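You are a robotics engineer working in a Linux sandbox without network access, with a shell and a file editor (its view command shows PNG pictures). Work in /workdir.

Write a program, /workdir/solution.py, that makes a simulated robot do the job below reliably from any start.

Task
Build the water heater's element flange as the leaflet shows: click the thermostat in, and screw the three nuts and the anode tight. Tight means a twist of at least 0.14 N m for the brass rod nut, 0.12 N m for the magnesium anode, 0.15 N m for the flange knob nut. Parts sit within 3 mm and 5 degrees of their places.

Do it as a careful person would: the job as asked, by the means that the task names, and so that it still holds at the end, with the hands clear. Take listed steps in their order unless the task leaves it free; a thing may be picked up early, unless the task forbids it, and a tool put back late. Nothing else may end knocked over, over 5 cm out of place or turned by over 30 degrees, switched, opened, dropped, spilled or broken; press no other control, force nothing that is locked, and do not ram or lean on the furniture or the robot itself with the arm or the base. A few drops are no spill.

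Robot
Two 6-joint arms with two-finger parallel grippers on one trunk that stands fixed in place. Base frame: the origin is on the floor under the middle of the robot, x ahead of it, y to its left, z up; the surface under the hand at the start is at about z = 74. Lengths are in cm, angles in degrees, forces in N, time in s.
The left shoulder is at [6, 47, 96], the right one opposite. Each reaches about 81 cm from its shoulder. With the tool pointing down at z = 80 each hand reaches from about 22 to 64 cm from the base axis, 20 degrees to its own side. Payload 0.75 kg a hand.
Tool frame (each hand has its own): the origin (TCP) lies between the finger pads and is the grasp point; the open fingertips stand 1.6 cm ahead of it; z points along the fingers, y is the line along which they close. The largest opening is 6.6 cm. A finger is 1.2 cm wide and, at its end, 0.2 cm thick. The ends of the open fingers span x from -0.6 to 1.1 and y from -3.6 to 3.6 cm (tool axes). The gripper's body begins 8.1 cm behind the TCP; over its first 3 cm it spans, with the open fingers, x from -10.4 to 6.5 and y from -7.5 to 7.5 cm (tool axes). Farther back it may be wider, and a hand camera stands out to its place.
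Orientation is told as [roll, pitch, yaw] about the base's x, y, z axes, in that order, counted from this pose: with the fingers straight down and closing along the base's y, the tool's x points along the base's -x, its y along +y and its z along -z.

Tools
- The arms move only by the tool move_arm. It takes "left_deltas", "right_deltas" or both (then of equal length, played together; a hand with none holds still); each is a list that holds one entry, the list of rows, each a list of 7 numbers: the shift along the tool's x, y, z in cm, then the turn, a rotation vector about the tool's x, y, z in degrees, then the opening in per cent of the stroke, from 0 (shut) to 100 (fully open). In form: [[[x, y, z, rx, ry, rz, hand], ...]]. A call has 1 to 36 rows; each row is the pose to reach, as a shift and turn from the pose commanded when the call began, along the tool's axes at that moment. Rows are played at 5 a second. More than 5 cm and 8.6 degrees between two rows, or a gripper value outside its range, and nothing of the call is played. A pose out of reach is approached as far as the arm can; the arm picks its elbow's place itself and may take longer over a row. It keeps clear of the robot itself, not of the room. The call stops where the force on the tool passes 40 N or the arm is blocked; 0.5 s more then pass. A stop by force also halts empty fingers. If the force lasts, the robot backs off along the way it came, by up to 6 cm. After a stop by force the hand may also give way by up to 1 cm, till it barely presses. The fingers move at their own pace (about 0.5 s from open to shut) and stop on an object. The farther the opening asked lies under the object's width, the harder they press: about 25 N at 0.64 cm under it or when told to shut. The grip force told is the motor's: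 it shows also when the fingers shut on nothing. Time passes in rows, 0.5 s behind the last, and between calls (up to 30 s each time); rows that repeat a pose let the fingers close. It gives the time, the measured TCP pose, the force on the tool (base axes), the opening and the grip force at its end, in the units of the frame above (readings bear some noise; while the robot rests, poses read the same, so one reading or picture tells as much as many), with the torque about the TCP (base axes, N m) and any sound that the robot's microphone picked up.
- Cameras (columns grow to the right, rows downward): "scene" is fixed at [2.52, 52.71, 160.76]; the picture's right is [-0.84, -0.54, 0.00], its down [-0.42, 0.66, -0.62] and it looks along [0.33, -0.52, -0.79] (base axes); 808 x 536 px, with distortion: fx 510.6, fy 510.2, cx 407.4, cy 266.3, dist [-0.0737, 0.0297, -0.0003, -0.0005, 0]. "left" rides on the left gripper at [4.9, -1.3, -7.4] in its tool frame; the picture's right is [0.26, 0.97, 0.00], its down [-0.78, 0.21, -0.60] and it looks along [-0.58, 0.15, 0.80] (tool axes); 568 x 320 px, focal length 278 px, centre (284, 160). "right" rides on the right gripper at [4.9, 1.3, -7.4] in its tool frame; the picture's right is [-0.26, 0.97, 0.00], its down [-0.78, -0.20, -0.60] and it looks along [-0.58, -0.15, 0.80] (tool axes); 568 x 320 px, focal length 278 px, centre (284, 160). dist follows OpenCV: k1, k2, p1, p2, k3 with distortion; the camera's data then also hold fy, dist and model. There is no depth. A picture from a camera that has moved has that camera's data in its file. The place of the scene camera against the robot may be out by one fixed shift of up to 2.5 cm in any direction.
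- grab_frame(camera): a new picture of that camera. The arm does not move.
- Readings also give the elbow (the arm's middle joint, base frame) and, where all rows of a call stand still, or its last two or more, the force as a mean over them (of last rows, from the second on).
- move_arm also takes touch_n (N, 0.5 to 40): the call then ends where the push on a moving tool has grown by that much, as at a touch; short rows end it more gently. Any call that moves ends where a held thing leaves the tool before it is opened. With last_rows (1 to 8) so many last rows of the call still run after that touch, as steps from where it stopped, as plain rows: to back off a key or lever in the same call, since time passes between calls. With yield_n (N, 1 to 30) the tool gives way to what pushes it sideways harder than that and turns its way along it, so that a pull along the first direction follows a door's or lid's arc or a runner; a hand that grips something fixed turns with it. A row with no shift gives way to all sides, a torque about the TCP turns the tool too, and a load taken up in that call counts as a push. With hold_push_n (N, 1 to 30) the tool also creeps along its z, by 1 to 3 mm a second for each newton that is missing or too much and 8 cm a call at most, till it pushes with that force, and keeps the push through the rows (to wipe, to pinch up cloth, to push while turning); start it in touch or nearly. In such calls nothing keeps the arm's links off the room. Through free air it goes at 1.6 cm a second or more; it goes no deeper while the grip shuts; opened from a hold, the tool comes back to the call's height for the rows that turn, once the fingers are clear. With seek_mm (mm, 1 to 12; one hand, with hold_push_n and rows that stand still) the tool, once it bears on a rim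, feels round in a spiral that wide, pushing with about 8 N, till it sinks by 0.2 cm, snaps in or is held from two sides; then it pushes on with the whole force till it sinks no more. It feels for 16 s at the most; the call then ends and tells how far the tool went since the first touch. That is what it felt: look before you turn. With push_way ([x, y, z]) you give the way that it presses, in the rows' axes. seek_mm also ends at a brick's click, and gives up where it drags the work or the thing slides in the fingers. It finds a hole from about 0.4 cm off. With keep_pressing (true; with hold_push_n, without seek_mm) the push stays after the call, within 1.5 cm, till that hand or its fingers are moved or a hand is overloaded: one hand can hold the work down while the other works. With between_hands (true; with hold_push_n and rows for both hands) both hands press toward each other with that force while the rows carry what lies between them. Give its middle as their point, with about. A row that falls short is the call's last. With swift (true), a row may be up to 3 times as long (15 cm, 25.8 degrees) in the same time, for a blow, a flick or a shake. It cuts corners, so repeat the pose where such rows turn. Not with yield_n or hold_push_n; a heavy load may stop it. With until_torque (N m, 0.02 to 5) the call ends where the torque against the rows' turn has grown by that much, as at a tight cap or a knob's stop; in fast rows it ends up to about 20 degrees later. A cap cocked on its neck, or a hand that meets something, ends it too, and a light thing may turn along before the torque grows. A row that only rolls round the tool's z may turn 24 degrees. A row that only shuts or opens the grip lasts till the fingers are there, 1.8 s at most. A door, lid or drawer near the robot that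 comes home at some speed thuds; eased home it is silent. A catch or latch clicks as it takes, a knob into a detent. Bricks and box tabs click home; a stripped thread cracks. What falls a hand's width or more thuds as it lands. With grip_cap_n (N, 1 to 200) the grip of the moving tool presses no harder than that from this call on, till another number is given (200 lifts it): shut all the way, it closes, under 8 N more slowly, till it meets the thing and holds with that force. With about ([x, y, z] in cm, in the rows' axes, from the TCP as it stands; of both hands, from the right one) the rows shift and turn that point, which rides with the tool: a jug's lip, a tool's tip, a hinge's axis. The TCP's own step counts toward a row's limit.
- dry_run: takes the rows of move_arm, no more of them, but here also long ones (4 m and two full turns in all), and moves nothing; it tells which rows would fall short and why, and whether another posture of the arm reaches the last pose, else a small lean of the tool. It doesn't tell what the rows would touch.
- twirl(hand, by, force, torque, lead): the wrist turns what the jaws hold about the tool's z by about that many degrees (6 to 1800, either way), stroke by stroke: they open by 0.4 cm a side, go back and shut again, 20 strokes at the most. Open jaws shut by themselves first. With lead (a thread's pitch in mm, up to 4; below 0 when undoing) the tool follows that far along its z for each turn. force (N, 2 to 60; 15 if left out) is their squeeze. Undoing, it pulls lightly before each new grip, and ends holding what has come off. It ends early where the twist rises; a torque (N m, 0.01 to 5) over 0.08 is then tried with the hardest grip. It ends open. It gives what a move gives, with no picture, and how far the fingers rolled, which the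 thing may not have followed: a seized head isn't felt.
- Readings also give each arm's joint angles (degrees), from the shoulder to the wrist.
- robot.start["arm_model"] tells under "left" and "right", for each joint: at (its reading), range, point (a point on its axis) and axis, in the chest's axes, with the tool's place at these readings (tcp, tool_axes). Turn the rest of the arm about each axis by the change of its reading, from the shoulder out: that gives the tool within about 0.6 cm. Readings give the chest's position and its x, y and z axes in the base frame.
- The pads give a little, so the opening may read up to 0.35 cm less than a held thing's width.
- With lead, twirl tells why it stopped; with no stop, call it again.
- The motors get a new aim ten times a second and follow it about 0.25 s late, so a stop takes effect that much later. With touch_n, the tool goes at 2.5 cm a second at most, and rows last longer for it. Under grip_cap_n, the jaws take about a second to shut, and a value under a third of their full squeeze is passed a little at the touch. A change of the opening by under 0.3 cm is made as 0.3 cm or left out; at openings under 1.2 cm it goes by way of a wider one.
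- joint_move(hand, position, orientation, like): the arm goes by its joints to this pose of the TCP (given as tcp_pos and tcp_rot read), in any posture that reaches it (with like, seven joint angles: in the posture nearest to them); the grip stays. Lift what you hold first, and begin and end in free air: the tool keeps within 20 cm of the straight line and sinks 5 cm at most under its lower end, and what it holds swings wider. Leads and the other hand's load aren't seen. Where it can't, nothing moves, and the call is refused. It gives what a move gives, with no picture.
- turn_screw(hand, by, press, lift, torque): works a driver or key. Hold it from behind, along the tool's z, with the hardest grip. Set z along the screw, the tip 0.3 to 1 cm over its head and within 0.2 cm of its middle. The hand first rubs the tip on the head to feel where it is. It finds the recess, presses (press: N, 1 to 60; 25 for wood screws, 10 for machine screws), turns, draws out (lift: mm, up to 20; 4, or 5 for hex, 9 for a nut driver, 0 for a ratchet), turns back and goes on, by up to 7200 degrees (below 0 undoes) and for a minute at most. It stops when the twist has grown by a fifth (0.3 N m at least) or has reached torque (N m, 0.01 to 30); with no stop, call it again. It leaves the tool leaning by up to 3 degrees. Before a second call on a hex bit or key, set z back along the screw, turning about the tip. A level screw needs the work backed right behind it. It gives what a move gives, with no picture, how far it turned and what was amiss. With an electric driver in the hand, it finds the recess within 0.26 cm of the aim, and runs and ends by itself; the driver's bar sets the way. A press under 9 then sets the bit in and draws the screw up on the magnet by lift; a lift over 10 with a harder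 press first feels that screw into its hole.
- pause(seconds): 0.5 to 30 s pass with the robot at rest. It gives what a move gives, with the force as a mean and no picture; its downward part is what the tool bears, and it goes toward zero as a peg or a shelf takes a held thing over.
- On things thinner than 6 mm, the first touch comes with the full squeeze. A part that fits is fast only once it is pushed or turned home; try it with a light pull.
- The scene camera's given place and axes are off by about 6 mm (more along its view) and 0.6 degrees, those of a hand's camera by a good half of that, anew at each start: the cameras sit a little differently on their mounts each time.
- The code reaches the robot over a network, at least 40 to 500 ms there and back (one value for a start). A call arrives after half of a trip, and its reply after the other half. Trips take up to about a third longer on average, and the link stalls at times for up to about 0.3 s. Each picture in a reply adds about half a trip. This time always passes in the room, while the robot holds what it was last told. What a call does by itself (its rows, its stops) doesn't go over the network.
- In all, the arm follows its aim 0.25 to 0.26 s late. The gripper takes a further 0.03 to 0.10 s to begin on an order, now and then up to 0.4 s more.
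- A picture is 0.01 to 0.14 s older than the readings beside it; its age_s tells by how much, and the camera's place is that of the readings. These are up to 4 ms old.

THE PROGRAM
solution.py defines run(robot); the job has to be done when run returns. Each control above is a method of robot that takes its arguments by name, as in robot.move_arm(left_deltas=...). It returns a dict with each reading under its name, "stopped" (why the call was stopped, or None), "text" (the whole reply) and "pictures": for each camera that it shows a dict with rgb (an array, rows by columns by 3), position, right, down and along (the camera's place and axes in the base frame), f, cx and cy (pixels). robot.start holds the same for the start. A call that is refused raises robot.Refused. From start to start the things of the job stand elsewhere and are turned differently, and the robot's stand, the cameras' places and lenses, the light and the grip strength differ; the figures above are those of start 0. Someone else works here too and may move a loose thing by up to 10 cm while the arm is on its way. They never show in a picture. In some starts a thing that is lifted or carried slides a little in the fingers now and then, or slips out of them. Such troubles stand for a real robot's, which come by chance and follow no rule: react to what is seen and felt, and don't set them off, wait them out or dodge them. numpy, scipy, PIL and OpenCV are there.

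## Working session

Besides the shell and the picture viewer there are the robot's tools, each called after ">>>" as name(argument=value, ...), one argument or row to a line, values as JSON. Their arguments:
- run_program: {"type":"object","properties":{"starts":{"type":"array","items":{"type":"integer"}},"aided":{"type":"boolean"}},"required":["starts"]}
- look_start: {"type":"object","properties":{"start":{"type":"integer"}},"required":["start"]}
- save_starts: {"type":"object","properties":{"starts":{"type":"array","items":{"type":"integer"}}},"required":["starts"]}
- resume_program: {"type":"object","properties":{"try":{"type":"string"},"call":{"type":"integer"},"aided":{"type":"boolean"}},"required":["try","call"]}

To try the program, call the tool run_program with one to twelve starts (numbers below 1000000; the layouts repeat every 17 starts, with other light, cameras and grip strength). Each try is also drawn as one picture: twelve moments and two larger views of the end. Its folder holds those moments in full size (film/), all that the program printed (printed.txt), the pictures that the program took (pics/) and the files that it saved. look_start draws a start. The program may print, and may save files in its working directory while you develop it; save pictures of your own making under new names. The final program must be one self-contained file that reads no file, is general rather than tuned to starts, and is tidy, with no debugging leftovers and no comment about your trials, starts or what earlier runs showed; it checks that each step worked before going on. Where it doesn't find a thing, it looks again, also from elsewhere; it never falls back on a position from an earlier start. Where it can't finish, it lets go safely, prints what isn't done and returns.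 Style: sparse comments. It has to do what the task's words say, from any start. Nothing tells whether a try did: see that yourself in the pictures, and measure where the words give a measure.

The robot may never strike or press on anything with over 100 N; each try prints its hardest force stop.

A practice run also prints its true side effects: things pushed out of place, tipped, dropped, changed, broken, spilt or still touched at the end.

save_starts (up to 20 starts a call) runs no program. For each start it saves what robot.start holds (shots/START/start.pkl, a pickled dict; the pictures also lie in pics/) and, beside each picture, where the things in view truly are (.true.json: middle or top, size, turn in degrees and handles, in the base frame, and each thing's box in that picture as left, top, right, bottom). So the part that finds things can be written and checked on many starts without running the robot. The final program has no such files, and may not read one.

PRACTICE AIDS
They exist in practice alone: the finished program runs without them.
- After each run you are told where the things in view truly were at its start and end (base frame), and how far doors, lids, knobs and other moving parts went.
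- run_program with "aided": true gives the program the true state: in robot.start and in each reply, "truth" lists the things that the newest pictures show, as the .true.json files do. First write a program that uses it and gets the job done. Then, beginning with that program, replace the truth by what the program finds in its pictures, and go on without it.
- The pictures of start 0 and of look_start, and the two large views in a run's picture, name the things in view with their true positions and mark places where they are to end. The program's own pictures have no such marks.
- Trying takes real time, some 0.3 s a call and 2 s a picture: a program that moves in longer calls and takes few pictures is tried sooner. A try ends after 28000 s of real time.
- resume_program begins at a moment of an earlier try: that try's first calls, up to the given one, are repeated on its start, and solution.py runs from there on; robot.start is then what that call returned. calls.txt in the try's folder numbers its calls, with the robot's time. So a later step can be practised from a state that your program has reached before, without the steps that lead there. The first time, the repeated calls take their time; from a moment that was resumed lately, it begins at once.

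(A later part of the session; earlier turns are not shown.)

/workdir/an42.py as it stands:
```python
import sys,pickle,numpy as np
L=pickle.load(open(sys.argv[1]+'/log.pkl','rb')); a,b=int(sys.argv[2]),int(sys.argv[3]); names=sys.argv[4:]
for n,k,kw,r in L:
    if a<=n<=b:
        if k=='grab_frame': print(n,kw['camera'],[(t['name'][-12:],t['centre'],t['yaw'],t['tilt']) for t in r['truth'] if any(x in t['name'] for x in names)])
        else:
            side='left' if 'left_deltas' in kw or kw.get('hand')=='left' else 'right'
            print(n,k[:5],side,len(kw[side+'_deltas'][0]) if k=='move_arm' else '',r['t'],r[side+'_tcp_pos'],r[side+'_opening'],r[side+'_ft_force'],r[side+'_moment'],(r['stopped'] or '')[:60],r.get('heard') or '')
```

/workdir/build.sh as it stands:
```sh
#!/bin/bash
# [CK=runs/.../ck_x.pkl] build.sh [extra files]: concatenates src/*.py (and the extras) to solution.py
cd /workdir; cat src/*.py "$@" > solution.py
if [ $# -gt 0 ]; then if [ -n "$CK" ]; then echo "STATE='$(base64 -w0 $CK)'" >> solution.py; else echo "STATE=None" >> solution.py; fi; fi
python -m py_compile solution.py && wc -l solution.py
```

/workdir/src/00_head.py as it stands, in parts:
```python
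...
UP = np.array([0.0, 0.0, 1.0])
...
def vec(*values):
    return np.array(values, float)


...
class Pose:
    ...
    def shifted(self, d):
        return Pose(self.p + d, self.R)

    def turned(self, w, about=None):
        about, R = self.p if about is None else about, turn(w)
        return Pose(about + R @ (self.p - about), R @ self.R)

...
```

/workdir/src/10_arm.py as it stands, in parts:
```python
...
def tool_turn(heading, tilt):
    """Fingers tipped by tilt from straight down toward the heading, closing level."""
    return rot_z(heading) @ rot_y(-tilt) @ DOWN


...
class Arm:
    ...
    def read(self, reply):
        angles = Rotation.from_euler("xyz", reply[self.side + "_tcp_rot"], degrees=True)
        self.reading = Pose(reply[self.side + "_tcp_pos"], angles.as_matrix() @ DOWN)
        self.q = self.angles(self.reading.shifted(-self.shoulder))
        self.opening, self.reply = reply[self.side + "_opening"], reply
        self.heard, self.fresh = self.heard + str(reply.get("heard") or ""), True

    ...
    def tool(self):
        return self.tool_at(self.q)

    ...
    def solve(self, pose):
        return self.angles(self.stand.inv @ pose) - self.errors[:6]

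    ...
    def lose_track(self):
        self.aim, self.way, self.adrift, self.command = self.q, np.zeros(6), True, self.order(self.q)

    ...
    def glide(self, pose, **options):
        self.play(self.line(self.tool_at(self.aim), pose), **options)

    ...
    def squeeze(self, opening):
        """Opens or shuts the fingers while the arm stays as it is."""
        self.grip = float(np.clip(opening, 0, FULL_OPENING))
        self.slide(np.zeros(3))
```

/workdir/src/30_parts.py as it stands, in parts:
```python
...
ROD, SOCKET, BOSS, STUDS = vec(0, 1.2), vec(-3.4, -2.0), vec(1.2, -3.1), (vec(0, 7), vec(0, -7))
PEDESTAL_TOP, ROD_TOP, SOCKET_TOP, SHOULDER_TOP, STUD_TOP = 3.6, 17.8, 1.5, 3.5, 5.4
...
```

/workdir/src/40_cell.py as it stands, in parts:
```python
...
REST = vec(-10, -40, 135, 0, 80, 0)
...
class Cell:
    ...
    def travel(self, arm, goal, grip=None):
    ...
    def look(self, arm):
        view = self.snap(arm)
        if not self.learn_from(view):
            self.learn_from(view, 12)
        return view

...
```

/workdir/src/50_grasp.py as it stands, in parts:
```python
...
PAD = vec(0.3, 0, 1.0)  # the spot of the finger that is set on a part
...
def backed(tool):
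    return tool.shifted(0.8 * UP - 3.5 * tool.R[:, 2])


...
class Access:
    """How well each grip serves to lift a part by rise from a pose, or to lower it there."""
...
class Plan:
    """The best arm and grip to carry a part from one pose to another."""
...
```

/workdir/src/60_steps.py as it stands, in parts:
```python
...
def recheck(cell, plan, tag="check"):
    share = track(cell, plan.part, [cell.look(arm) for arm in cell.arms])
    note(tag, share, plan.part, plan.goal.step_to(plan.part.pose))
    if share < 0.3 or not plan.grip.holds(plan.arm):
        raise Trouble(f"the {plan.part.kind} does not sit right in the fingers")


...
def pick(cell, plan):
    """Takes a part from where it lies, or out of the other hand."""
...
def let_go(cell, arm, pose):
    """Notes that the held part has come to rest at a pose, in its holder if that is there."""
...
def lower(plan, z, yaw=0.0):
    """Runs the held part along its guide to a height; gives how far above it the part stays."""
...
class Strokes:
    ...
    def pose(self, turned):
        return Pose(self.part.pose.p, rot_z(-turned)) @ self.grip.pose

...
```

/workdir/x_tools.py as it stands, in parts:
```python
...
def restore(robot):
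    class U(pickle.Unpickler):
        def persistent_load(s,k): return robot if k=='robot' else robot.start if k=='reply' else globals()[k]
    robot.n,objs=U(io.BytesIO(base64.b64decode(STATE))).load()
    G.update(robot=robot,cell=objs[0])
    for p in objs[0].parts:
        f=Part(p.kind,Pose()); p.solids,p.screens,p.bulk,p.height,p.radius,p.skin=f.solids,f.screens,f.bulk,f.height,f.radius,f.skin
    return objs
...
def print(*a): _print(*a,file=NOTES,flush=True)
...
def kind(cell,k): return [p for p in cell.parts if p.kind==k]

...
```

```bash
cd /workdir && for z in 14.20 11.70 6.30 4.10; do for f in runs/030_* runs/028_*; do grep -H "lower $z" $f/notes.txt | grep " 5\.[0-9]* F" | sed 's/runs.0.._start//; s/.notes.txt: *[0-9]* #[0-9/]*//' | cut -c1-110; done; done
```

```text
100 lower 14.20 0 [-0.08 -0.06 10.35 -0.04  0.22 -0.13] 5.32 F[2.4, 6.3, -11.0] M[0.14, 0.0, -0.15]
85 lower 14.20 0 [ 0.12  0.15 10.97  0.18 -0.14 -0.04] 5.14 F[-6.4, -6.1, -7.5] M[0.14, 0.01, -0.07]
86 lower 14.20 0 [ 0.25 -0.12 10.78 -0.03 -0.09 -0.15] 5.15 F[2.4, 1.7, -12.5] M[0.15, 0.04, 0.12]
87 lower 14.20 0 [-0.13 -0.09 10.6   0.4   0.48  0.22] 5.21 F[3.2, 8.2, -10.3] M[0.03, -0.08, -0.12]
88 lower 14.20 0 [ 0.26 -0.06 10.58 -0.31 -0.14 -0.1 ] 5.13 F[1.9, 1.5, -10.9] M[0.14, 0.01, 0.12]
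89 lower 14.20 0 [ 0.09  0.18 11.54  0.97 -0.44 -0.29] 5.14 F[1.2, -0.4, -9.9] M[0.04, 0.02, 0.08]
89 lower 14.20 2.50 [ 0.05  0.1  10.57  0.2   0.16  2.29] 5.14 F[-0.9, -0.5, -5.6] M[0.04, -0.03, -0.05]
90 lower 14.20 0 [ 0.24 -0.02 11.3   0.48 -0.22 -0.12] 5.31 F[-0.3, -1.4, -10.5] M[-0.06, -0.05, -0.03]
91 lower 14.20 0 [ 0.05 -0.13 10.72 -0.24 -0.18 -0.04] 5.14 F[1.4, 0.5, -11.1] M[0.15, 0.07, 0.09]
93 lower 14.20 0 [ 0.04  0.04 10.57  0.12  0.24  0.11] 5.14 F[2.0, 1.2, -11.3] M[0.14, 0.03, 0.06]
95 lower 14.20 0 [-0.08  0.11 10.75  0.09  0.08  0.19] 5.33 F[-5.1, -5.6, -5.0] M[0.08, 0.06, -0.15]
96 lower 14.20 0 [ -0.33 -10.15  15.24   1.37   0.61   0.87] 5.14 F[5.3, 5.6, -3.3] M[0.3, 0.31, -0.02]
96 lower 14.20 2.50 [  0.76 -10.34  15.19   1.32   0.02   2.94] 5.14 F[-5.0, 0.1, -5.3] M[0.4, 0.15, 0.02]
96 lower 14.20 -2.50 [ -0.88 -11.46  15.01   0.43   0.26  -2.47] 5.14 F[7.6, 3.4, -4.7] M[0.04, 0.05, -0.05]
96 lower 14.20 0 [ -0.2  -10.82  14.92   0.8    0.15   0.44] 5.14 F[-1.8, 1.7, -3.2] M[0.07, 0.41, -0.13]
96 lower 14.20 0 [ 0.25 -0.17 10.84 -0.07 -0.09 -0.34] 5.32 F[-5.8, -5.1, -6.5] M[0.22, -0.01, 0.09]
99 lower 14.20 0 [ 0.11  0.16 10.9   0.43 -0.36 -0.04] 5.15 F[1.0, 0.3, -9.8] M[0.16, 0.02, 0.11]
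53 lower 14.20 0 [-0.08  0.04 10.74  0.19  0.25 -0.23] 5.31 F[0.9, 1.8, -11.7] M[-0.05, -0.1, -0.01]
62 lower 14.20 0 [-0.11  0.17 10.82  0.74  0.63  0.08] 5.32 F[1.8, 0.9, -11.2] M[0.05, -0.09, -0.09]
64 lower 14.20 0 [ 0.   -0.51 10.   -0.96  0.18 -0.23] 5.13 F[3.5, 1.7, -11.6] M[0.17, -0.03, 0.13]
100 lower 11.70 0 [ 0.05  0.12  8.43  0.53 -0.13 -0.43] 5.32 F[-0.5, 0.2, -3.5] M[0.02, 0.22, 0.01]
85 lower 11.70 0 [-0.02  0.15  8.23  0.38  0.22 -0.16] 5.14 F[0.7, -0.1, -3.9] M[0.01, 0.04, 0.13]
86 lower 11.70 0 [-0.03 -0.07  8.23  0.21 -0.05  0.28] 5.15 F[0.2, 0.3, -4.0] M[-0.11, -0.08, -0.09]
87 lower 11.70 0 [ 0.01  0.06  8.08  0.31  0.1  -0.02] 5.21 F[0.7, 0.6, -4.1] M[0.05, 0.18, 0.02]
88 lower 11.70 0 [ 0.11 -0.02  8.18  0.18  0.12 -0.13] 5.13 F[0.6, -0.1, -4.3] M[-0.12, -0.02, -0.12]
89 lower 11.70 0 [ 0.02 -0.12  8.2   0.06 -0.   -0.26] 5.14 F[0.0, 0.3, -4.4] M[0.15, 0.13, 0.1]
90 lower 11.70 0 [ 0.03  0.03  8.12  0.28 -0.23  0.07] 5.31 F[-0.1, -0.3, -3.3] M[-0.02, 0.2, 0.06]
91 lower 11.70 0 [ 0.05  0.04  8.28  0.4   0.02 -0.27] 5.14 F[0.0, 0.3, -3.3] M[-0.16, 0.02, -0.03]
93 lower 11.70 0 [-0.2   0.02  8.26  0.18  0.2   0.51] 5.14 F[-0.5, -0.6, -4.6] M[-0.14, -0.01, -0.08]
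95 lower 11.70 0 [ 0.02  0.04  8.37  0.28 -0.08 -0.03] 5.33 F[0.4, 0.6, -4.4] M[0.06, 0.17, 0.02]
96 lower 11.70 0 [ -0.24 -10.44  12.42   0.83   0.2    0.71] 5.14 F[-1.8, 2.1, -3.1] M[0.1, 0.31, -0.13]
96 lower 11.70 0 [-0.02 -0.01  8.07  0.05 -0.14  0.29] 5.32 F[1.2, 0.5, -4.4] M[-0.14, -0.06, -0.05]
99 lower 11.70 0 [ 0.04 -0.05  8.18  0.47  0.21  0.17] 5.15 F[-1.0, -0.1, -4.6] M[-0.13, 0.04, -0.1]
53 lower 11.70 0 [ 0.11  0.08  8.54  0.59 -0.02 -0.12] 5.31 F[-0.3, 0.7, -4.2] M[0.04, 0.15, 0.07]
62 lower 11.70 0 [-0.18 -0.03  8.14  0.2   0.75  0.24] 5.32 F[1.4, 0.8, -4.0] M[0.06, 0.12, 0.09]
64 lower 11.70 0 [ 0.04  0.12  8.18  0.12  0.01 -0.02] 5.13 F[-0.5, 0.8, -4.5] M[-0.06, -0.04, -0.12]
100 lower 6.30 0 [ 0.11  0.05  2.9   0.45 -0.29 -0.25] 5.32 F[-0.6, -1.0, -3.6] M[0.04, 0.18, 0.0]
85 lower 6.30 0 [-0.04  0.02  2.77  0.25  0.36  0.02] 5.14 F[1.0, 0.3, -3.7] M[0.02, 0.06, 0.13]
86 lower 6.30 0 [ 0.04 -0.17  2.95  0.09  0.01 -0.03] 5.15 F[0.2, 0.2, -3.5] M[-0.11, -0.01, 0.03]
87 lower 6.30 0 [ 0.03  0.05  2.76  0.26 -0.13 -0.02] 5.21 F[0.0, 0.8, -3.3] M[0.09, 0.19, 0.04]
88 lower 6.30 0 [ 0.19 -0.01  2.89  0.16 -0.18 -0.24] 5.13 F[-1.4, -1.1, -3.6] M[-0.15, 0.01, -0.06]
89 lower 6.30 0 [ 0.02  0.05  2.66  0.18  0.02 -0.1 ] 5.14 F[0.7, -0.1, -3.7] M[0.12, 0.15, 0.09]
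90 lower 6.30 0 [ 0.1   0.02  2.88  0.03 -0.16 -0.2 ] 5.31 F[0.3, 0.0, -4.3] M[-0.03, 0.13, 0.06]
91 lower 6.30 0 [ 0.05  0.    2.87  0.26  0.17 -0.41] 5.14 F[0.4, 0.6, -4.1] M[-0.12, -0.04, -0.01]
93 lower 6.30 0 [-0.16  0.05  2.91  0.28  0.22  0.47] 5.14 F[-0.8, 0.3, -3.5] M[-0.14, -0.02, -0.03]
95 lower 6.30 0 [ 0.01 -0.03  2.86  0.06 -0.19 -0.  ] 5.33 F[1.4, 1.2, -3.6] M[0.01, 0.2, -0.01]
96 lower 6.30 0 [ -0.35 -10.35   6.99   0.99   0.38   0.82] 5.14 F[-2.8, 1.7, -2.4] M[0.19, 0.33, -0.16]
96 lower 6.30 0 [ 0.02 -0.03  2.67  0.21  0.24  0.05] 5.32 F[1.3, 0.4, -4.0] M[-0.15, 0.0, -0.03]
99 lower 6.30 0 [ 0.15 -0.01  2.96  0.81 -0.01 -0.26] 5.15 F[0.6, 0.7, -3.2] M[-0.18, 0.04, -0.08]
53 lower 6.30 0 [ 0.13  0.09  3.03  0.28 -0.39 -0.19] 5.31 F[0.3, 0.2, -3.1] M[-0.06, 0.22, 0.02]
62 lower 6.30 0 [-0.09 -0.07  2.73  0.25  0.71 -0.04] 5.32 F[0.3, -1.3, -4.0] M[0.05, 0.19, 0.02]
64 lower 6.30 0 [ 0.03 -0.1   2.65 -0.    0.04 -0.27] 5.13 F[-1.1, -0.9, -4.1] M[-0.03, 0.0, -0.13]
100 lower 4.10 0 [ 0.01 -0.01  0.71  0.34  0.05 -0.54] 5.32 F[-3.7, -4.3, -4.5] M[0.02, 0.21, 0.03]
85 lower 4.10 0 [ 0.   -0.01  0.56  0.11  0.22 -0.01] 5.14 F[-0.2, -2.0, -4.7] M[0.1, 0.1, 0.06]
86 lower 4.10 0 [ 0.01 -0.08  0.76  0.25  0.14  0.14] 5.15 F[0.2, -0.5, -3.9] M[-0.06, -0.04, -0.04]
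87 lower 4.10 0 [ 0.    0.06  0.51  0.2  -0.07  0.12] 5.21 F[0.5, -0.3, -3.1] M[0.03, 0.13, -0.11]
88 lower 4.10 0 [0.05 0.06 0.73 0.12 0.16 0.12] 5.13 F[-5.2, -6.4, -3.6] M[-0.25, 0.0, -0.09]
89 lower 4.10 0 [ 0.01  0.07  0.52  0.36 -0.08  0.03] 5.14 F[0.3, 0.1, -4.2] M[0.12, 0.21, 0.08]
90 lower 4.10 0 [ 0.3   0.2   1.07  0.4  -0.66 -0.13] 5.31 F[-5.0, -9.0, -2.3] M[-0.03, 0.13, 0.09]
91 lower 4.10 0 [-0.05 -0.    0.7   0.24  0.06 -0.  ] 5.14 F[-0.5, 0.3, -4.5] M[-0.16, 0.0, 0.01]
93 lower 4.10 0 [ 0.02 -0.13  0.68  0.17  0.11 -0.01] 5.14 F[-0.3, 0.6, -4.3] M[-0.12, -0.06, -0.1]
95 lower 4.10 0 [ 0.   -0.02  0.66  0.14 -0.08 -0.06] 5.33 F[-3.0, -4.4, -3.8] M[0.03, 0.17, 0.01]
96 lower 4.10 0 [ -0.24 -10.38   4.95   0.79   0.18   1.09] 5.14 F[-4.9, 0.9, -0.2] M[0.08, 0.3, -0.23]
96 lower 4.10 2.50 [  0.87 -10.63   5.37   0.34  -0.02   3.64] 5.15 F[-9.6, -0.7, 4.7] M[-0.11, 0.35, -0.36]
96 lower 4.10 -2.50 [ -0.69 -11.01   5.15   0.38  -0.3   -1.85] 5.14 F[-0.8, 0.9, -0.4] M[0.0, -0.09, -0.06]
96 lower 4.10 0 [  0.01 -10.69   5.07   0.18   0.12   1.05] 5.14 F[-5.1, 1.0, 0.9] M[-0.09, 0.35, -0.36]
96 lower 4.10 5 [  2.34 -10.9    5.72  -0.15  -0.61   6.48] 5.15 F[-6.5, -0.2, 6.6] M[-0.33, 0.28, -0.46]
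96 lower 4.10 -5 [ -1.94 -11.     4.94   0.59   0.2   -4.66] 5.14 F[-0.1, 0.0, -3.5] M[-0.05, -0.04, -0.18]
96 lower 4.10 0 [ -0.09 -10.44   4.98   0.82   0.27   1.27] 5.14 F[-4.1, 0.8, 0.1] M[0.01, 0.23, -0.23]
96 lower 4.10 0 [ 0.11 -0.03  0.68  0.22  0.06 -0.28] 5.32 F[1.0, 1.4, -4.1] M[-0.11, 0.08, 0.0]
99 lower 4.10 0 [ 0.09 -0.02  0.76  0.69 -0.01 -0.34] 5.15 F[-4.0, -3.3, -4.1] M[-0.12, -0.03, -0.03]
53 lower 4.10 0 [ 0.21  0.12  0.9   0.4  -0.51  0.01] 5.31 F[-2.1, -1.4, -4.0] M[-0.17, 0.25, 0.01]
62 lower 4.10 0 [-0.1  -0.11  0.65  0.09  0.69  0.08] 5.32 F[-3.4, -3.8, -3.7] M[0.05, 0.06, 0.0]
64 lower 4.10 0 [ 0.03 -0.01  0.57  0.05  0.11 -0.11] 5.13 F[-0.1, -0.3, -3.8] M[-0.12, -0.06, -0.07]
```

```bash
cd /workdir && grep -h " click " runs/030_*/notes.txt | cut -c1-130; grep -B3 -A1 " click " runs/030_start90/notes.txt | cut -c1-170; grep CHECKPOINT runs/030_start90/notes.txt; ls x_*.py
```

```text
 191 #87/17 click 10 [ 0.    0.03  0.01 -0.15 -0.47  1.15]  2.5 F[4.7, -6.6, 15.3] M[-0.01, 0.03, 0.07]
 193 #88/17 click 15 [-0.    0.04 -0.   -0.15 -0.57  1.04]  2.5 F[3.7, -3.2, 19.1] M[0.01, -0.05, 0.01]
 194 #89/17 click 20 [ 0.01  0.03 -0.1  -0.31 -0.48  1.03] snap 2.5 F[5.0, -4.5, 25.0] M[0.12, -0.03, 0.14]
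 134 #59/10 click 10 [-0.08  0.04  0.05 -0.03  0.69  0.59]  2.48 F[1.3, 0.2, 15.2] M[-0.24, -0.02, -0.03]
 135 #60/10 click 15 [-0.06  0.01 -0.02 -0.2   0.69  0.5 ] snap 2.48 F[1.3, -2.9, 21.8] M[0.02, -0.09, 0.18]
 139 #69/14 click 10 [ 0.04  0.01 -0.07 -0.11 -0.31  1.41] snap 2.47 F[1.0, -0.4, 15.2] M[-0.07, 0.01, -0.04]
 129 #64/10 click 10 [-0.02  0.02 -0.01  0.11 -0.18  0.71]  2.48 F[-0.1, 0.4, 16.5] M[-0.15, -0.04, -0.1]
 130 #65/10 click 15 [-0.01  0.06 -0.1   0.03 -0.18  0.86] snap 2.48 F[2.9, -4.8, 21.1] M[-0.15, 0.1, -0.04]
 182 #103/27 click 10 [-0.06  0.04 -0.05  0.56  0.1   0.16] snap 2.49 F[2.3, -1.7, 15.8] M[-0.08, 0.06, -0.05]
 187 #84/17 click 10 [-0.05 -0.   -0.02  0.36 -0.45  0.28]  2.48 F[1.4, 0.7, 15.1] M[0.12, -0.18, 0.12]
 189 #85/17 click 15 [-0.02  0.06 -0.14  0.84 -0.44  0.24] snap 2.48 F[3.8, 4.4, 21.5] M[-0.05, -0.06, -0.1]
 109 #61/10 click 10 [-0.03 -0.01 -0.1  -0.1   0.09  0.19] snap 2.48 F[0.4, -2.8, 16.7] M[0.27, -0.08, 0.19]
 190 #83/17 click 10 [-0.13  0.05 -0.1   0.05 -0.   -1.3 ] snap 2.5 F[0.2, 2.4, 16.3] M[-0.1, 0.03, -0.04]
 119 #63/10 click 10 [ 0.06  0.01 -0.06  0.04  0.03  0.22] snap 2.48 F[0.6, -2.2, 18.0] M[-0.05, 0.15, -0.03]
 139 #66/12 click 10 [-0.01  0.09 -0.06 -0.21  0.51  0.05] snap 2.48 F[0.7, 0.9, 14.7] M[-0.07, -0.08, -0.03]
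 105 #59/10 click 10 [-0.   -0.05 -0.12 -0.31 -0.14 -0.01] snap 2.49 F[-0.6, 2.0, 14.8] M[-0.12, -0.14, -0.09]
 116 #59/10 click 10 [ 0.01 -0.03 -0.04 -0.03 -0.4   1.03]  2.49 F[5.2, -7.6, 11.8] M[-0.01, -0.07, 0.08]
 118 #60/10 click 15 [ 0.03 -0.03 -0.1  -0.03 -0.5   1.03]  2.49 F[3.2, -4.6, 18.7] M[-0.18, -0.15, -0.1]
 119 #61/10 click 20 [ 0.02 -0.07 -0.18 -0.11 -0.4   0.97] snap 2.49 F[3.1, -3.3, 23.3] M[0.04, -0.05, 0.09]
 104 #56/8 align 0.92 err [ 0.08 -0.01 -0.09] yaw 0.4/0.0 lean 0.2/0 [0.06 0.01 1.26 0.17 0.15 0.42]
 106 #57/8 plain [ 0.02 -0.03 -0.03  0.1   0.    0.31] 2.48 F[0.0, -1.0, 4.4] M[0.07, 0.06, 0.12]
 107 #60/10 check 0.95 err [ 0.01 -0.01 -0.13] yaw 0.3/0.0 lean 0.1/0 [ 0.02 -0.01  0.02 -0.06 -0.06  0.25]
 109 #61/10 click 10 [-0.03 -0.01 -0.1  -0.1   0.09  0.19] snap 2.48 F[0.4, -2.8, 16.7] M[0.27, -0.08, 0.19]
CHECKPOINT thermostat call 64
CHECKPOINT finding_the_carrier call 38
CHECKPOINT thermostat call 64
CHECKPOINT block_1 call 98
CHECKPOINT block_2 call 127
CHECKPOINT block_3 call 170
CHECKPOINT block_4 call 204
CHECKPOINT block_5 call 242
CHECKPOINT rod_nut call 336
CHECKPOINT flange call 403
CHECKPOINT gasket call 455
CHECKPOINT knob_nut_1 call 534
CHECKPOINT knob_nut_2 call 619
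CHECKPOINT anode call 753
x_all.py
x_blk.py
x_body.py
x_full.py
x_geo.py
x_ins.py
x_nut.py
x_part.py
x_set.py
x_survey.py
x_tools.py
x_turn.py
```

```bash
cd /workdir && python an42.py runs/030_start90 58 66 thermostat | cut -c1-140; python an42.py runs/030_start99 56 66 thermostat | cut -c1-140; cat > x_pop.py <<'EOF'

def main(robot):
    cell,=restore(robot)
    for arm in cell.arms: arm.read(robot.start); arm.lose_track()
    th=kind(cell,'thermostat')[0]; arm=cell.arms[1]; cell.travel(cell.arms[0],REST)
    def tell(tag):
        h=arm.reply.get('heard'); r=robot.grab_frame(camera='right'); t=[t for t in r['truth'] if 'thermo' in t['name']]
        print(tag,h,arm.reply['right_ft_force'],arm.tool.p-pose.p,[(x['centre'],x['yaw'],x['tilt']) for x in t])
    for heading,z in ((10,12.5),(80,12.5)):
        R=tool_turn(heading,60); pose=Pose(np.r_[SOCKET,z]-R@PAD,R)
        cell.travel(arm,arm.solve(backed(pose)),grip=1.4); cell.look(arm); arm.glide(pose,pace=0.8); tell('at')
        y=R[:,1]
        for a in (0.6,-0.6,0.8,-0.8,1.0,-1.0,1.3,-1.3):
            arm.glide(pose.shifted(a*y),pace=0.3); tell('push %.1f'%a)
            arm.glide(pose,pace=0.3); tell('   back')
        arm.glide(backed(pose),pace=0.8)
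EOF
CK=runs/030_start90/ck_thermostat.pkl ./build.sh x_tools.py x_pop.py
```

```text
58 move_ left 3 107.5 [45.48, 0.64, 79.05] 2.48 [-1.7, 3.4, 8.8] [-0.06, -0.02, -0.1]  
59 left [('m thermostat', [45.1, 0.5, 82.3], -90.0, 0)]
60 right [('m thermostat', [45.1, 0.5, 82.3], -90.0, 0)]
61 move_ left 3 109.0 [45.47, 0.67, 78.96] 2.48 [0.4, -2.8, 16.7] [0.27, -0.08, 0.19]  snap
62 move_ left 2 109.9 [45.45, 0.65, 78.95] 2.48 [1.8, -1.4, -0.5] [-0.05, -0.13, 0.05]  
63 move_ left 2 111.1 [45.41, 0.65, 78.93] 4.08 [1.4, -3.1, -2.0] [-0.08, -0.05, -0.11]  
64 move_ left 7 113.1 [43.39, 0.7, 82.5] 4.08 [4.3, -6.7, -3.4] [-0.11, -0.06, -0.1]  
65 move_ left 29 119.9 [54.37, 11.36, 81.17] 4.08 [1.2, -1.0, 1.9] [0.11, 0.11, -0.02]  
66 move_ left 2 121.0 [54.32, 11.37, 81.03] 6.58 [-2.8, 2.5, 0.8] [-0.09, -0.08, -0.01]  
56 move_ left 3 115.0 [43.88, -0.3, 78.99] 2.49 [-0.7, 1.9, 5.1] [-0.17, -0.11, -0.08]  
57 left [('m thermostat', [45.0, 0.5, 82.3], -90.0, 0)]
58 right [('m thermostat', [45.0, 0.5, 82.3], -90.0, 0)]
59 move_ left 3 116.8 [43.87, -0.31, 78.96] 2.49 [5.2, -7.6, 11.8] [-0.01, -0.07, 0.08]  
60 move_ left 3 118.1 [43.88, -0.31, 78.9] 2.49 [3.2, -4.6, 18.7] [-0.18, -0.15, -0.1]  
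61 move_ left 3 119.3 [43.88, -0.34, 78.82] 2.49 [3.1, -3.3, 23.3] [0.04, -0.05, 0.09]  snap
62 move_ left 3 120.6 [43.93, -0.32, 78.88] 2.49 [-1.2, 2.6, -0.7] [-0.08, -0.21, -0.05]  
63 move_ left 2 121.8 [43.87, -0.29, 78.84] 4.07 [-2.2, 3.6, -0.4] [-0.03, -0.06, -0.09]  
64 move_ left 7 123.9 [41.81, -0.22, 82.44] 4.07 [4.1, -7.6, -3.7] [-0.1, -0.07, -0.13]  
65 move_ left 16 128.0 [31.15, 10.63, 83.77] 4.07 [3.9, -5.4, -2.3] [-0.03, -0.08, -0.02]  
66 move_ left 2 129.2 [31.06, 10.74, 83.76] 6.58 [2.2, -3.4, -2.2] [-0.06, -0.09, -0.03]  
2123 solution.py
```

>>> resume_program(
  try="030_start90",
  call=64,
  aided=true,
)

```text
start 90: the program ran to its end; ended at 192 s after 78 calls; force stops 0; side effects: none; picture: runs/031_start90/film.png
truly, at the start (base frame, cm): ceramic element block middle [52.1, 34.6, 76.2], turned 19.0 degrees; ceramic element block middle [45.8, 41.8, 76.2], turned 0.0 degrees; ceramic element block middle [60.9, 4.1, 76.2], turned -123.0 degrees; ceramic element block middle [39.2, 28.5, 76.2], turned -170.0 degrees; ceramic element block middle [29.8, 10.2, 76.2], turned -119.0 degrees; sheathed flange middle [50.5, -19.0, 82.7], turned -90.0 degrees; flange gasket middle [40.5, -38.5, 75.5], turned -105.0 degrees; stem thermostat middle [39.5, 36.5, 81.1], turned -90.0 degrees; brass rod nut middle [35.4, 44.7, 75.6], turned 58.0 degrees; flange knob nut middle [34.9, 3.4, 76.1], turned 153.0 degrees; magnesium anode middle [55.5, -33.5, 84.2], turned -90.0 degrees; heater flange work board middle [45.5, 2.5, 76.7], turned -90.0 degrees; element carrier middle [48.5, 2.5, 83.8], turned -90.0 degrees
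truly, at the end (base frame, cm): ceramic element block middle [52.1, 34.6, 76.2], turned 19.0 degrees; ceramic element block middle [45.8, 41.8, 76.2], turned 0.0 degrees; ceramic element block middle [60.9, 4.1, 76.2], turned -123.0 degrees; ceramic element block middle [39.2, 28.5, 76.2], turned -170.0 degrees; ceramic element block middle [29.8, 10.2, 76.2], turned -119.0 degrees; sheathed flange middle [50.5, -19.0, 82.7], turned -90.0 degrees; flange gasket middle [40.5, -38.5, 75.5], turned -105.0 degrees; stem thermostat middle [45.0, 0.4, 82.3], turned -89.0 degrees; brass rod nut middle [35.4, 44.7, 75.6], turned 58.0 degrees; flange knob nut middle [34.9, 3.4, 76.1], turned 152.0 degrees; flange knob nut middle [29.9, -4.7, 76.1], turned -99.0 degrees; magnesium anode middle [55.5, -33.5, 84.2], turned -90.0 degrees; element carrier middle [48.4, 2.5, 83.8], turned -90.0 degrees; heater flange work board middle [45.5, 2.5, 76.7], turned -90.0 degrees; element flange leaflet middle [79.3, -5.5, 87.3], turned -94.0 degrees
sim 192.4 calls 142
```

```bash
cd /workdir && cat runs/031_start90/notes.txt | cut -c1-150
```

```text
at None [-2.9, -5.2, 1.7] [-0.03  0.06 -0.04] [([45.1, 0.5, 82.2], -90.0, 0)]
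push 0.6 None [-2.9, -7.6, 1.5] [ 0.06  0.43 -0.13] [([45.1, 0.5, 82.2], -90.0, 0)]
   back None [2.8, 6.6, -3.9] [ 0.1   0.03 -0.09] [([45.1, 0.5, 82.2], -90.0, 0)]
push -0.6 None [3.0, 7.5, -4.3] [ 0.04 -0.52 -0.15] [([45.1, 0.5, 82.2], -90.0, 0)]
   back None [-3.1, -5.5, 1.3] [ 0.03 -0.15 -0.09] [([45.1, 0.5, 82.2], -90.0, 0)]
push 0.8 pop [-2.5, -6.6, 1.2] [-0.08  0.69 -0.03] [([45.0, 0.7, 82.2], -91.0, 2)]
   back snap [3.8, 7.5, -3.8] [ 0.05 -0.15 -0.15] [([45.1, 0.5, 82.2], -91.0, 0)]
push -0.8 pop [2.8, 7.0, -2.7] [ 0.12 -0.84 -0.04] [([45.1, 0.3, 82.2], -91.0, 2)]
   back snap [-3.3, -6.2, 1.9] [ 0.04 -0.05 -0.05] [([45.0, 0.5, 82.1], -90.0, 0)]
push 1.0 pop [-1.9, -6.2, 0.9] [-0.05  0.95  0.01] [([44.9, 0.8, 82.3], -90.0, 3)]
   back None [4.1, 7.4, -3.1] [ 0.1  -0.17 -0.14] [([45.0, 0.4, 82.3], -90.0, 0)]
push -1.0 None [2.7, 7.0, -3.3] [ 0.27 -1.03 -0.04] [([45.1, 0.2, 82.3], -90.0, 3)]
   back None [-2.6, -6.3, 1.5] [ 0.09 -0.15 -0.03] [([45.0, 0.4, 82.3], -90.0, 0)]
push 1.3 None [-2.6, -6.0, 2.0] [-0.15  1.15 -0.03] [([44.9, 0.9, 82.3], -90.0, 5)]
   back None [3.1, 8.1, -2.9] [ 0.08 -0.03 -0.02] [([45.0, 0.4, 82.3], -90.0, 0)]
push -1.3 None [3.4, 7.7, -3.6] [ 0.25 -1.25 -0.01] [([45.1, 0.0, 82.3], -89.0, 4)]
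   back None [-2.6, -5.9, 1.5] [ 0.11 -0.11  0.03] [([45.0, 0.5, 82.3], -90.0, 0)]
at None [-3.9, -3.8, 2.0] [-0.01 -0.14  0.08] [([45.0, 0.5, 82.3], -90.0, 0)]
push 0.6 None [5.6, 4.1, -2.9] [-0.52  0.05  0.05] [([45.0, 0.5, 82.3], -90.0, 0)]
   back None [-4.4, -3.8, 1.8] [-0.06  0.   -0.02] [([45.0, 0.5, 82.3], -90.0, 0)]
push -0.6 None [-4.3, -3.6, 2.4] [ 0.5  -0.08 -0.09] [([45.1, 0.4, 82.3], -90.0, 0)]
   back None [5.9, 3.7, -2.9] [-0.01 -0.02 -0.04] [([45.0, 0.4, 82.3], -90.0, 0)]
push 0.8 None [5.6, 4.7, -3.1] [-0.77  0.02 -0.07] [([44.9, 0.5, 82.3], -89.0, 1)]
   back None [-5.1, -3.5, 2.3] [ 0.03 -0.01 -0.08] [([45.0, 0.5, 82.3], -89.0, 0)]
push -0.8 None [-5.9, -3.2, 2.0] [ 0.86 -0.17 -0.06] [([45.3, 0.3, 82.3], -89.0, 2)]
   back None [5.0, 3.7, -3.9] [ 0.05 -0.07  0.  ] [([45.0, 0.5, 82.3], -89.0, 0)]
push 1.0 None [4.9, 4.5, -3.3] [-1.02  0.09 -0.05] [([44.7, 0.5, 82.3], -90.0, 3)]
   back None [-4.3, -2.9, 2.4] [-0.05 -0.01 -0.16] [([45.0, 0.5, 82.3], -89.0, 0)]
push -1.0 None [-3.9, -3.7, 1.6] [ 0.96 -0.23 -0.17] [([45.3, 0.3, 82.3], -90.0, 3)]
   back None [6.4, 4.1, -3.6] [ 0.04 -0.03  0.02] [([45.0, 0.4, 82.3], -89.0, 0)]
push 1.3 None [5.8, 3.5, -3.8] [-1.24  0.17 -0.05] [([44.6, 0.6, 82.3], -91.0, 5)]
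   back None [-4.0, -4.1, 1.2] [-0.05 -0.01 -0.09] [([45.1, 0.4, 82.3], -89.0, 0)]
push -1.3 None [-4.8, -3.2, 2.9] [ 1.21 -0.23 -0.1 ] [([45.5, 0.3, 82.3], -90.0, 4)]
   back None [6.4, 5.1, -2.8] [ 0.04 -0.02  0.02] [([45.0, 0.4, 82.3], -89.0, 0)]
```

```bash
cd /workdir && cat > x_pop.py <<'EOF'

def main(robot):
    cell,=restore(robot)
    for arm in cell.arms: arm.read(robot.start); arm.lose_track()
    th=kind(cell,'thermostat')[0]; fl=kind(cell,'flange')[0]; goal=Pose([0,0,SHOULDER_TOP])
    done=[0]
    def tell(tag):
        h=[(n,r['heard']) for n,k,kw,r in robot.log[done[0]:] if r.get('heard')]; r=robot.grab_frame(camera='right'); done[0]=len(robot.log)
        print('>>',tag,h,arm.reply['right_ft_force'],[(x['centre'],x['yaw'],x['tilt']) for k in ('sheathed','thermo') for x in r['truth'] if k in x['name']])
    fl.datum=False
    plan=Plan(Access(cell,fl,fl.pose,0.3),Access(cell,fl,goal,3),0.0); arm=plan.arm; plan.entry=18.1
    robot.pause(seconds=2); tell('pause')
    pick(cell,plan); tell('picked')
    for z in (4.2,5.0,6.5):
        lower(plan,z); tell('up %.1f'%z)
    for end in (4.1,3.7,3.0,4.1):
        recheck(cell,plan); lower(plan,4.1); tell('4.1')
        if end<4: recheck(cell,plan); lower(plan,end); tell('%.1f'%end)
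        let_go(cell,arm,goal); arm.squeeze(plan.grip.opening); tell('opened'); arm.glide(backed(goal@plan.grip.pose),pace=0.8,free=False); tell('back')
        pick(cell,plan); tell('picked'); lower(plan,6.3); tell('up')
EOF
CK=runs/030_start90/ck_flange.pkl ./build.sh x_tools.py x_pop.py
```

```text
2127 solution.py
```

>>> resume_program(
  try="030_start90",
  call=403,
  aided=true,
)

```text
start 90: the program ran to its end; ended at 811 s after 93 calls; force stops 0; side effects: flange plate is still touched; picture: runs/032_start90/film.png
truly, at the start (base frame, cm): ceramic element block middle [52.1, 34.6, 76.2], turned 19.0 degrees; ceramic element block middle [45.8, 41.8, 76.2], turned 0.0 degrees; ceramic element block middle [60.9, 4.1, 76.2], turned -123.0 degrees; ceramic element block middle [39.2, 28.5, 76.2], turned -170.0 degrees; ceramic element block middle [29.8, 10.2, 76.2], turned -119.0 degrees; sheathed flange middle [50.5, -19.0, 82.7], turned -90.0 degrees; flange gasket middle [40.5, -38.5, 75.5], turned -105.0 degrees; stem thermostat middle [39.5, 36.5, 81.1], turned -90.0 degrees; brass rod nut middle [35.4, 44.7, 75.6], turned 58.0 degrees; flange knob nut middle [34.9, 3.4, 76.1], turned 153.0 degrees; magnesium anode middle [55.5, -33.5, 84.2], turned -90.0 degrees; heater flange work board middle [45.5, 2.5, 76.7], turned -90.0 degrees; element carrier middle [48.5, 2.5, 83.8], turned -90.0 degrees
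truly, at the end (base frame, cm): sheathed flange middle [48.7, 2.5, 86.3], turned -90.0 degrees; flange gasket middle [40.5, -38.5, 75.5], turned -105.0 degrees; flange knob nut middle [34.9, 3.4, 76.1], turned 153.0 degrees; flange knob nut middle [29.9, -4.7, 76.1], turned -99.0 degrees; magnesium anode middle [55.5, -33.5, 84.2], turned -90.0 degrees; element carrier middle [48.5, 2.5, 83.8], turned -90.0 degrees; heater flange work board middle [45.5, 2.5, 76.7], turned -90.0 degrees; element flange leaflet middle [79.3, -5.5, 87.3], turned -94.0 degrees
sim 811.2 calls 496
```

```bash
cd /workdir; grep -v "check\|lower" runs/032_start90/notes.txt | cut -c1-170
```

```text
>> pause [] [3.2, 5.2, -3.8] [([48.4, 2.6, 86.3], -90.0, 0), ([45.1, 0.5, 82.1], -91.0, 0)]
 741 #405/0 plan flange 0.79 right 20 82 20.00 [0.  0.  3.5]
 744 #408/1 pre 0.85 err [-0.05 -0.03 -0.2 ] yaw -0.2/0.0 lean 0.1/0
 749 #411/1 shut 5.19 [ 0.26 -0.15  0.15  0.38 -0.16 -0.55]
 750 #413/2 held 0.89 err [-0.11 -0.1  -0.17] yaw -0.4/-1.0 lean 0.4/1
>> picked [] [-0.3, -0.9, -11.2] [([48.7, 2.6, 86.5], -91.0, 1), ([45.1, 0.5, 82.2], -91.0, 0)]
>> up 4.2 [] [0.8, 2.9, -12.8] [([48.6, 2.6, 86.4], -90.0, 1), ([45.1, 0.5, 82.2], -91.0, 0)]
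>> up 5.0 [] [4.8, 9.3, -13.1] [([48.6, 2.6, 86.3], -90.0, 1), ([45.1, 0.5, 82.1], -91.0, 0)]
>> up 6.5 [] [8.6, 16.1, -17.2] [([48.6, 2.5, 86.3], -90.0, 1), ([45.1, 0.5, 82.2], -91.0, 0)]
>> 4.1 [] [-3.7, -6.2, -6.3] [([48.6, 2.5, 86.5], -90.0, 0), ([45.1, 0.5, 82.1], -91.0, 0)]
>> opened [] [-0.9, -0.2, -1.2] [([48.6, 2.6, 86.3], -90.0, 0), ([45.1, 0.5, 82.1], -91.0, 0)]
>> back [] [2.8, 6.5, -4.2] [([48.6, 2.6, 86.3], -90.0, 0), ([45.1, 0.5, 82.1], -91.0, 0)]
 760 #428/4 plan flange 0.79 right 20 82 20.00 [0.  0.  3.5]
 760 #429/5 pre 0.85 err [-0.17 -0.03 -0.17] yaw -0.3/0.0 lean 0.0/0
 765 #432/5 shut 5.19 [ 0.28 -0.14 -0.02  0.52 -0.1  -0.53]
 766 #434/6 held 0.90 err [-0.11 -0.09 -0.09] yaw -0.0/0.0 lean 0.4/1
>> picked [] [0.1, 0.5, -12.0] [([48.7, 2.6, 86.3], -90.0, 1), ([45.1, 0.5, 82.2], -91.0, 0)]
>> up [] [7.2, 15.2, -16.3] [([48.6, 2.5, 86.3], -90.0, 0), ([45.1, 0.5, 82.1], -91.0, 0)]
>> 4.1 [] [-4.1, -7.3, -5.6] [([48.6, 2.6, 86.7], -90.0, 0), ([45.1, 0.5, 82.2], -91.0, 0)]
>> 3.7 [] [-4.4, -6.8, -4.5] [([48.6, 2.6, 86.8], -90.0, 1), ([45.1, 0.5, 82.2], -91.0, 0)]
>> opened [] [-1.8, -4.2, 0.6] [([48.5, 2.6, 86.3], -90.0, 0), ([45.1, 0.5, 82.1], -91.0, 0)]
>> back [] [3.3, 6.9, -3.4] [([48.5, 2.6, 86.3], -90.0, 0), ([45.1, 0.5, 82.1], -91.0, 0)]
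 776 #449/10 plan flange 0.79 right 20 82 20.00 [0.  0.  3.5]
 776 #450/11 pre 0.84 err [-0.15 -0.06 -0.18] yaw 0.3/0.0 lean 0.1/0
 780 #453/11 shut 5.19 [ 0.18 -0.07  0.14  0.5  -0.32 -0.45]
 781 #455/12 held 0.87 err [-0.15 -0.08 -0.11] yaw 0.3/0.0 lean 0.5/1
>> picked [] [1.6, 2.7, -12.4] [([48.7, 2.6, 86.4], -90.0, 1), ([45.1, 0.5, 82.2], -91.0, 0)]
>> up [] [6.9, 12.1, -16.8] [([48.7, 2.5, 86.3], -90.0, 0), ([45.1, 0.5, 82.2], -91.0, 0)]
>> 4.1 [] [-3.1, -6.3, -4.8] [([48.6, 2.6, 86.9], -90.0, 1), ([45.1, 0.5, 82.2], -91.0, 0)]
>> 3.0 [] [-6.5, -8.1, -1.3] [([48.7, 2.6, 86.8], -89.0, 1), ([45.2, 0.5, 82.2], -91.0, 0)]
>> opened [] [-1.8, -4.3, 0.4] [([48.5, 2.6, 86.3], -89.0, 0), ([45.1, 0.5, 82.1], -91.0, 0)]
>> back [] [3.3, 6.9, -4.3] [([48.5, 2.6, 86.3], -89.0, 0), ([45.1, 0.5, 82.1], -91.0, 0)]
 790 #470/16 plan flange 0.79 right 20 82 20.00 [0.  0.  3.5]
 790 #471/17 pre 0.91 err [-0.1  -0.05 -0.16] yaw 0.8/1.0 lean 0.1/0
 795 #474/17 shut 5.22 [ 0.01 -0.1   0.02  0.12  0.1   0.01]
 796 #476/18 held 0.86 err [-0.09 -0.08 -0.14] yaw 0.9/0.0 lean 0.4/0
>> picked [] [4.0, 9.1, -12.2] [([48.5, 2.5, 86.3], -90.0, 0), ([45.1, 0.5, 82.1], -91.0, 0)]
>> up [] [5.7, 13.5, -16.8] [([48.6, 2.5, 86.3], -90.0, 0), ([45.1, 0.5, 82.1], -91.0, 0)]
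>> 4.1 [] [-3.3, -7.2, -6.5] [([48.6, 2.6, 86.4], -90.0, 0), ([45.1, 0.5, 82.2], -91.0, 0)]
>> opened [] [-0.2, -1.6, -1.2] [([48.6, 2.6, 86.3], -90.0, 0), ([45.1, 0.5, 82.1], -91.0, 0)]
>> back [] [2.6, 6.1, -3.7] [([48.6, 2.6, 86.3], -90.0, 0), ([45.1, 0.5, 82.1], -91.0, 0)]
 803 #487/20 plan flange 0.79 right 20 82 20.00 [0.  0.  3.5]
 803 #488/21 pre 0.85 err [-0.15 -0.03 -0.18] yaw 0.1/0.0 lean 0.0/0
 808 #491/21 shut 5.19 [ 0.27 -0.11  0.2   0.49 -0.1  -0.26]
 809 #493/22 held 0.90 err [-0.1  -0.08 -0.16] yaw 0.3/0.0 lean 0.2/1
>> picked [] [1.5, 2.3, -11.8] [([48.7, 2.6, 86.4], -90.0, 1), ([45.2, 0.5, 82.2], -91.0, 0)]
>> up [] [6.8, 13.4, -16.8] [([48.7, 2.5, 86.3], -90.0, 1), ([45.1, 0.5, 82.2], -91.0, 0)]
```

```bash
cd /workdir && cat > x_pop.py <<'EOF'

def main(robot):
    cell,=restore(robot)
    for arm in cell.arms: arm.read(robot.start); arm.lose_track()
    th=kind(cell,'thermostat')[0]; fl=kind(cell,'flange')[0]; goal=Pose([0,0,SHOULDER_TOP])
    done=[0]
    def tell(tag):
        h=[(n,r['heard']) for n,k,kw,r in robot.log[done[0]:] if r.get('heard')]; r=robot.grab_frame(camera='right'); done[0]=len(robot.log)
        print('>>',tag,h,arm.reply['right_ft_force'],arm.tool.p-pose.p,[(x['centre'],x['yaw'],x['tilt']) for k in ('sheathed','thermo','carrier') for x in r['truth'] if k in x['name']])
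    fl.datum=False
    plan=Plan(Access(cell,fl,fl.pose,0.3),Access(cell,fl,goal,3),0.0); arm=plan.arm; plan.entry=18.1
    pose=fl.pose@plan.grip.pose
    arm.glide(pose,pace=0.8); arm.squeeze(0); tell('shut')
    for a in (0.25,0.45,0.7):
        for d in ((1,0),(-1,0),(0,1),(0,-1)):
            arm.glide(pose.shifted(a*vec(*d,0)),pace=0.3,free=False); tell('push %.2f %s'%(a,d))
            arm.glide(pose,pace=0.3,free=False); tell('   back')
    for yaw in (4,-4):
        arm.glide(pose.turned(yaw*UP,np.r_[ROD,0]),pace=0.3,free=False); tell('yaw %d'%yaw)
    arm.glide(pose,pace=0.3,free=False); arm.squeeze(6.6); tell('open')
EOF
CK=runs/030_start90/ck_flange.pkl ./build.sh x_tools.py x_pop.py
```

```text
2127 solution.py
```

>>> resume_program(
  try="030_start90",
  call=403,
  aided=true,
)

```text
start 90: the program ran to its end; ended at 784 s after 59 calls; force stops 0; side effects: none; picture: runs/033_start90/film.png
truly, at the start (base frame, cm): ceramic element block middle [52.1, 34.6, 76.2], turned 19.0 degrees; ceramic element block middle [45.8, 41.8, 76.2], turned 0.0 degrees; ceramic element block middle [60.9, 4.1, 76.2], turned -123.0 degrees; ceramic element block middle [39.2, 28.5, 76.2], turned -170.0 degrees; ceramic element block middle [29.8, 10.2, 76.2], turned -119.0 degrees; sheathed flange middle [50.5, -19.0, 82.7], turned -90.0 degrees; flange gasket middle [40.5, -38.5, 75.5], turned -105.0 degrees; stem thermostat middle [39.5, 36.5, 81.1], turned -90.0 degrees; brass rod nut middle [35.4, 44.7, 75.6], turned 58.0 degrees; flange knob nut middle [34.9, 3.4, 76.1], turned 153.0 degrees; magnesium anode middle [55.5, -33.5, 84.2], turned -90.0 degrees; heater flange work board middle [45.5, 2.5, 76.7], turned -90.0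 degrees; element carrier middle [48.5, 2.5, 83.8], turned -90.0 degrees
truly, at the end (base frame, cm): sheathed flange middle [48.3, 2.6, 86.3], turned -87.0 degrees; flange gasket middle [40.5, -38.5, 75.5], turned -105.0 degrees; flange knob nut middle [34.9, 3.4, 76.1], turned 153.0 degrees; flange knob nut middle [29.9, -4.7, 76.1], turned -99.0 degrees; magnesium anode middle [55.5, -33.5, 84.2], turned -90.0 degrees; element carrier middle [48.3, 2.6, 83.8], turned -88.0 degrees; heater flange work board middle [45.5, 2.5, 76.7], turned -90.0 degrees; element flange leaflet middle [79.3, -5.5, 87.3], turned -94.0 degrees
sim 783.8 calls 462
```

```bash
cd /workdir; grep -v "check\|lower" runs/033_start90/notes.txt | tr -d '(),' | cut -c1-190
```

```text
>> shut [] [-2.5 -4.4 2.5] [ 0.06 -0.1  -0.07] [[48.5 2.6 86.3] -90.0 0 [48.5 2.5 83.8] -90.0 0]
>> push 0.25 1 0 [] [-5.1 -7.7 1.9] [ 0.25 -0.08 -0.1 ] [[48.7 2.6 86.3] -90.0 1 [48.5 2.5 83.8] -90.0 0]
>>    back [] [5.2 7.5 -3.7] [ 0.07 -0.07 -0.05] [[48.5 2.6 86.3] -89.0 0 [48.5 2.5 83.8] -90.0 0]
>> push 0.25 -1 0 [] [4.6 7.9 -3.9] [-0.02 -0.07 -0.06] [[48.5 2.6 86.3] -89.0 0 [48.5 2.5 83.8] -90.0 0]
>>    back [] [-3.6 -5.1 2.6] [ 0.02 -0.09 -0.08] [[48.5 2.6 86.3] -89.0 0 [48.5 2.5 83.8] -90.0 0]
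>> push 0.25 0 1 [] [-6.6 -9.7 2.3] [ 0.28 -0.03 -0.08] [[48.7 2.6 86.3] -89.0 1 [48.5 2.5 83.8] -90.0 0]
>>    back [] [3.3 8.1 -3.8] [ 0.15 -0.06 -0.08] [[48.6 2.6 86.3] -89.0 1 [48.5 2.5 83.8] -90.0 0]
>> push 0.25 0 -1 [] [4.5 11.6 -4.5] [-0.07 -0.1  -0.08] [[48.4 2.6 86.3] -89.0 0 [48.5 2.5 83.8] -90.0 0]
>>    back [] [-2.2 -5.5 1.5] [ 0.02 -0.07 -0.12] [[48.5 2.6 86.3] -89.0 0 [48.5 2.5 83.8] -90.0 0]
>> push 0.45 1 0 [] [-4.6 -6.1 1.9] [ 0.27 -0.05 -0.09] [[48.6 2.6 86.3] -89.0 1 [48.5 2.5 83.8] -90.0 0]
>>    back [] [4.7 8.6 -3.8] [ 0.06 -0.09 -0.09] [[48.5 2.6 86.3] -89.0 0 [48.5 2.5 83.8] -90.0 0]
>> push 0.45 -1 0 [] [6.1 9.5 -3.7] [-0.1  -0.14 -0.08] [[48.4 2.5 86.3] -89.0 1 [48.5 2.5 83.8] -90.0 0]
>>    back [] [-5.3 -8.0 2.8] [ 0.21 -0.14 -0.1 ] [[48.6 2.5 86.3] -89.0 1 [48.5 2.5 83.8] -90.0 0]
>> push 0.45 0 1 [] [-10.5 -15.3 5.5] [ 0.37 -0.01 -0.11] [[48.7 2.6 86.3] -89.0 1 [48.5 2.5 83.8] -90.0 0]
>>    back [] [4.1 8.2 -4.5] [ 0.22 -0.05 -0.09] [[48.6 2.6 86.3] -89.0 1 [48.5 2.5 83.8] -90.0 0]
>> push 0.45 0 -1 [] [7.4 12.9 -4.6] [-0.03 -0.18 -0.05] [[48.4 2.5 86.3] -89.0 1 [48.5 2.5 83.8] -90.0 0]
>>    back [] [-3.9 -7.5 3.2] [ 0.17 -0.12 -0.1 ] [[48.6 2.5 86.3] -89.0 0 [48.5 2.5 83.8] -90.0 0]
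>> push 0.70 1 0 [] [-15.4 -17.8 5.8] [ 0.43 -0.04 -0.09] [[48.7 2.6 86.3] -89.0 1 [48.5 2.5 83.8] -90.0 0]
>>    back [] [5.8 9.1 -5.2] [ 0.11 -0.05 -0.09] [[48.5 2.6 86.3] -89.0 0 [48.5 2.5 83.8] -90.0 0]
>> push 0.70 -1 0 [] [13.4 16.6 -6.0] [-0.14 -0.2  -0.03] [[48.4 2.5 86.3] -88.0 1 [48.4 2.6 83.8] -89.0 0]
>>    back [] [-5.1 -8.8 2.5] [ 0.15 -0.12 -0.1 ] [[48.5 2.5 86.3] -88.0 1 [48.4 2.6 83.8] -89.0 0]
>> push 0.70 0 1 [] [-14.4 -19.6 7.1] [ 0.32  0.03 -0.15] [[48.6 2.6 86.3] -88.0 1 [48.4 2.6 83.8] -89.0 0]
>>    back [] [3.8 8.3 -4.0] [ 0.13 -0.01 -0.09] [[48.5 2.6 86.3] -88.0 0 [48.5 2.6 83.8] -89.0 0]
>> push 0.70 0 -1 [] [12.6 18.9 -6.8] [-0.19 -0.21 -0.04] [[48.3 2.5 86.3] -87.0 1 [48.3 2.6 83.8] -88.0 0]
>>    back [] [-3.5 -8.2 3.3] [ 0.1  -0.01 -0.14] [[48.5 2.6 86.3] -88.0 1 [48.3 2.6 83.8] -88.0 0]
>> yaw 4 [] [3.8 9.3 -4.5] [ 0.01 -0.04 -0.1 ] [[48.3 2.6 86.3] -87.0 0 [48.3 2.6 83.8] -88.0 0]
>> yaw -4 [] [-2.1 -7.0 1.3] [-0.    0.1  -0.12] [[48.2 2.6 86.3] -89.0 1 [48.3 2.6 83.8] -88.0 0]
>> open [] [3.8 6.4 -3.8] [-0.01  0.02 -0.12] [[48.3 2.6 86.3] -87.0 0 [48.3 2.6 83.8] -88.0 0]
```

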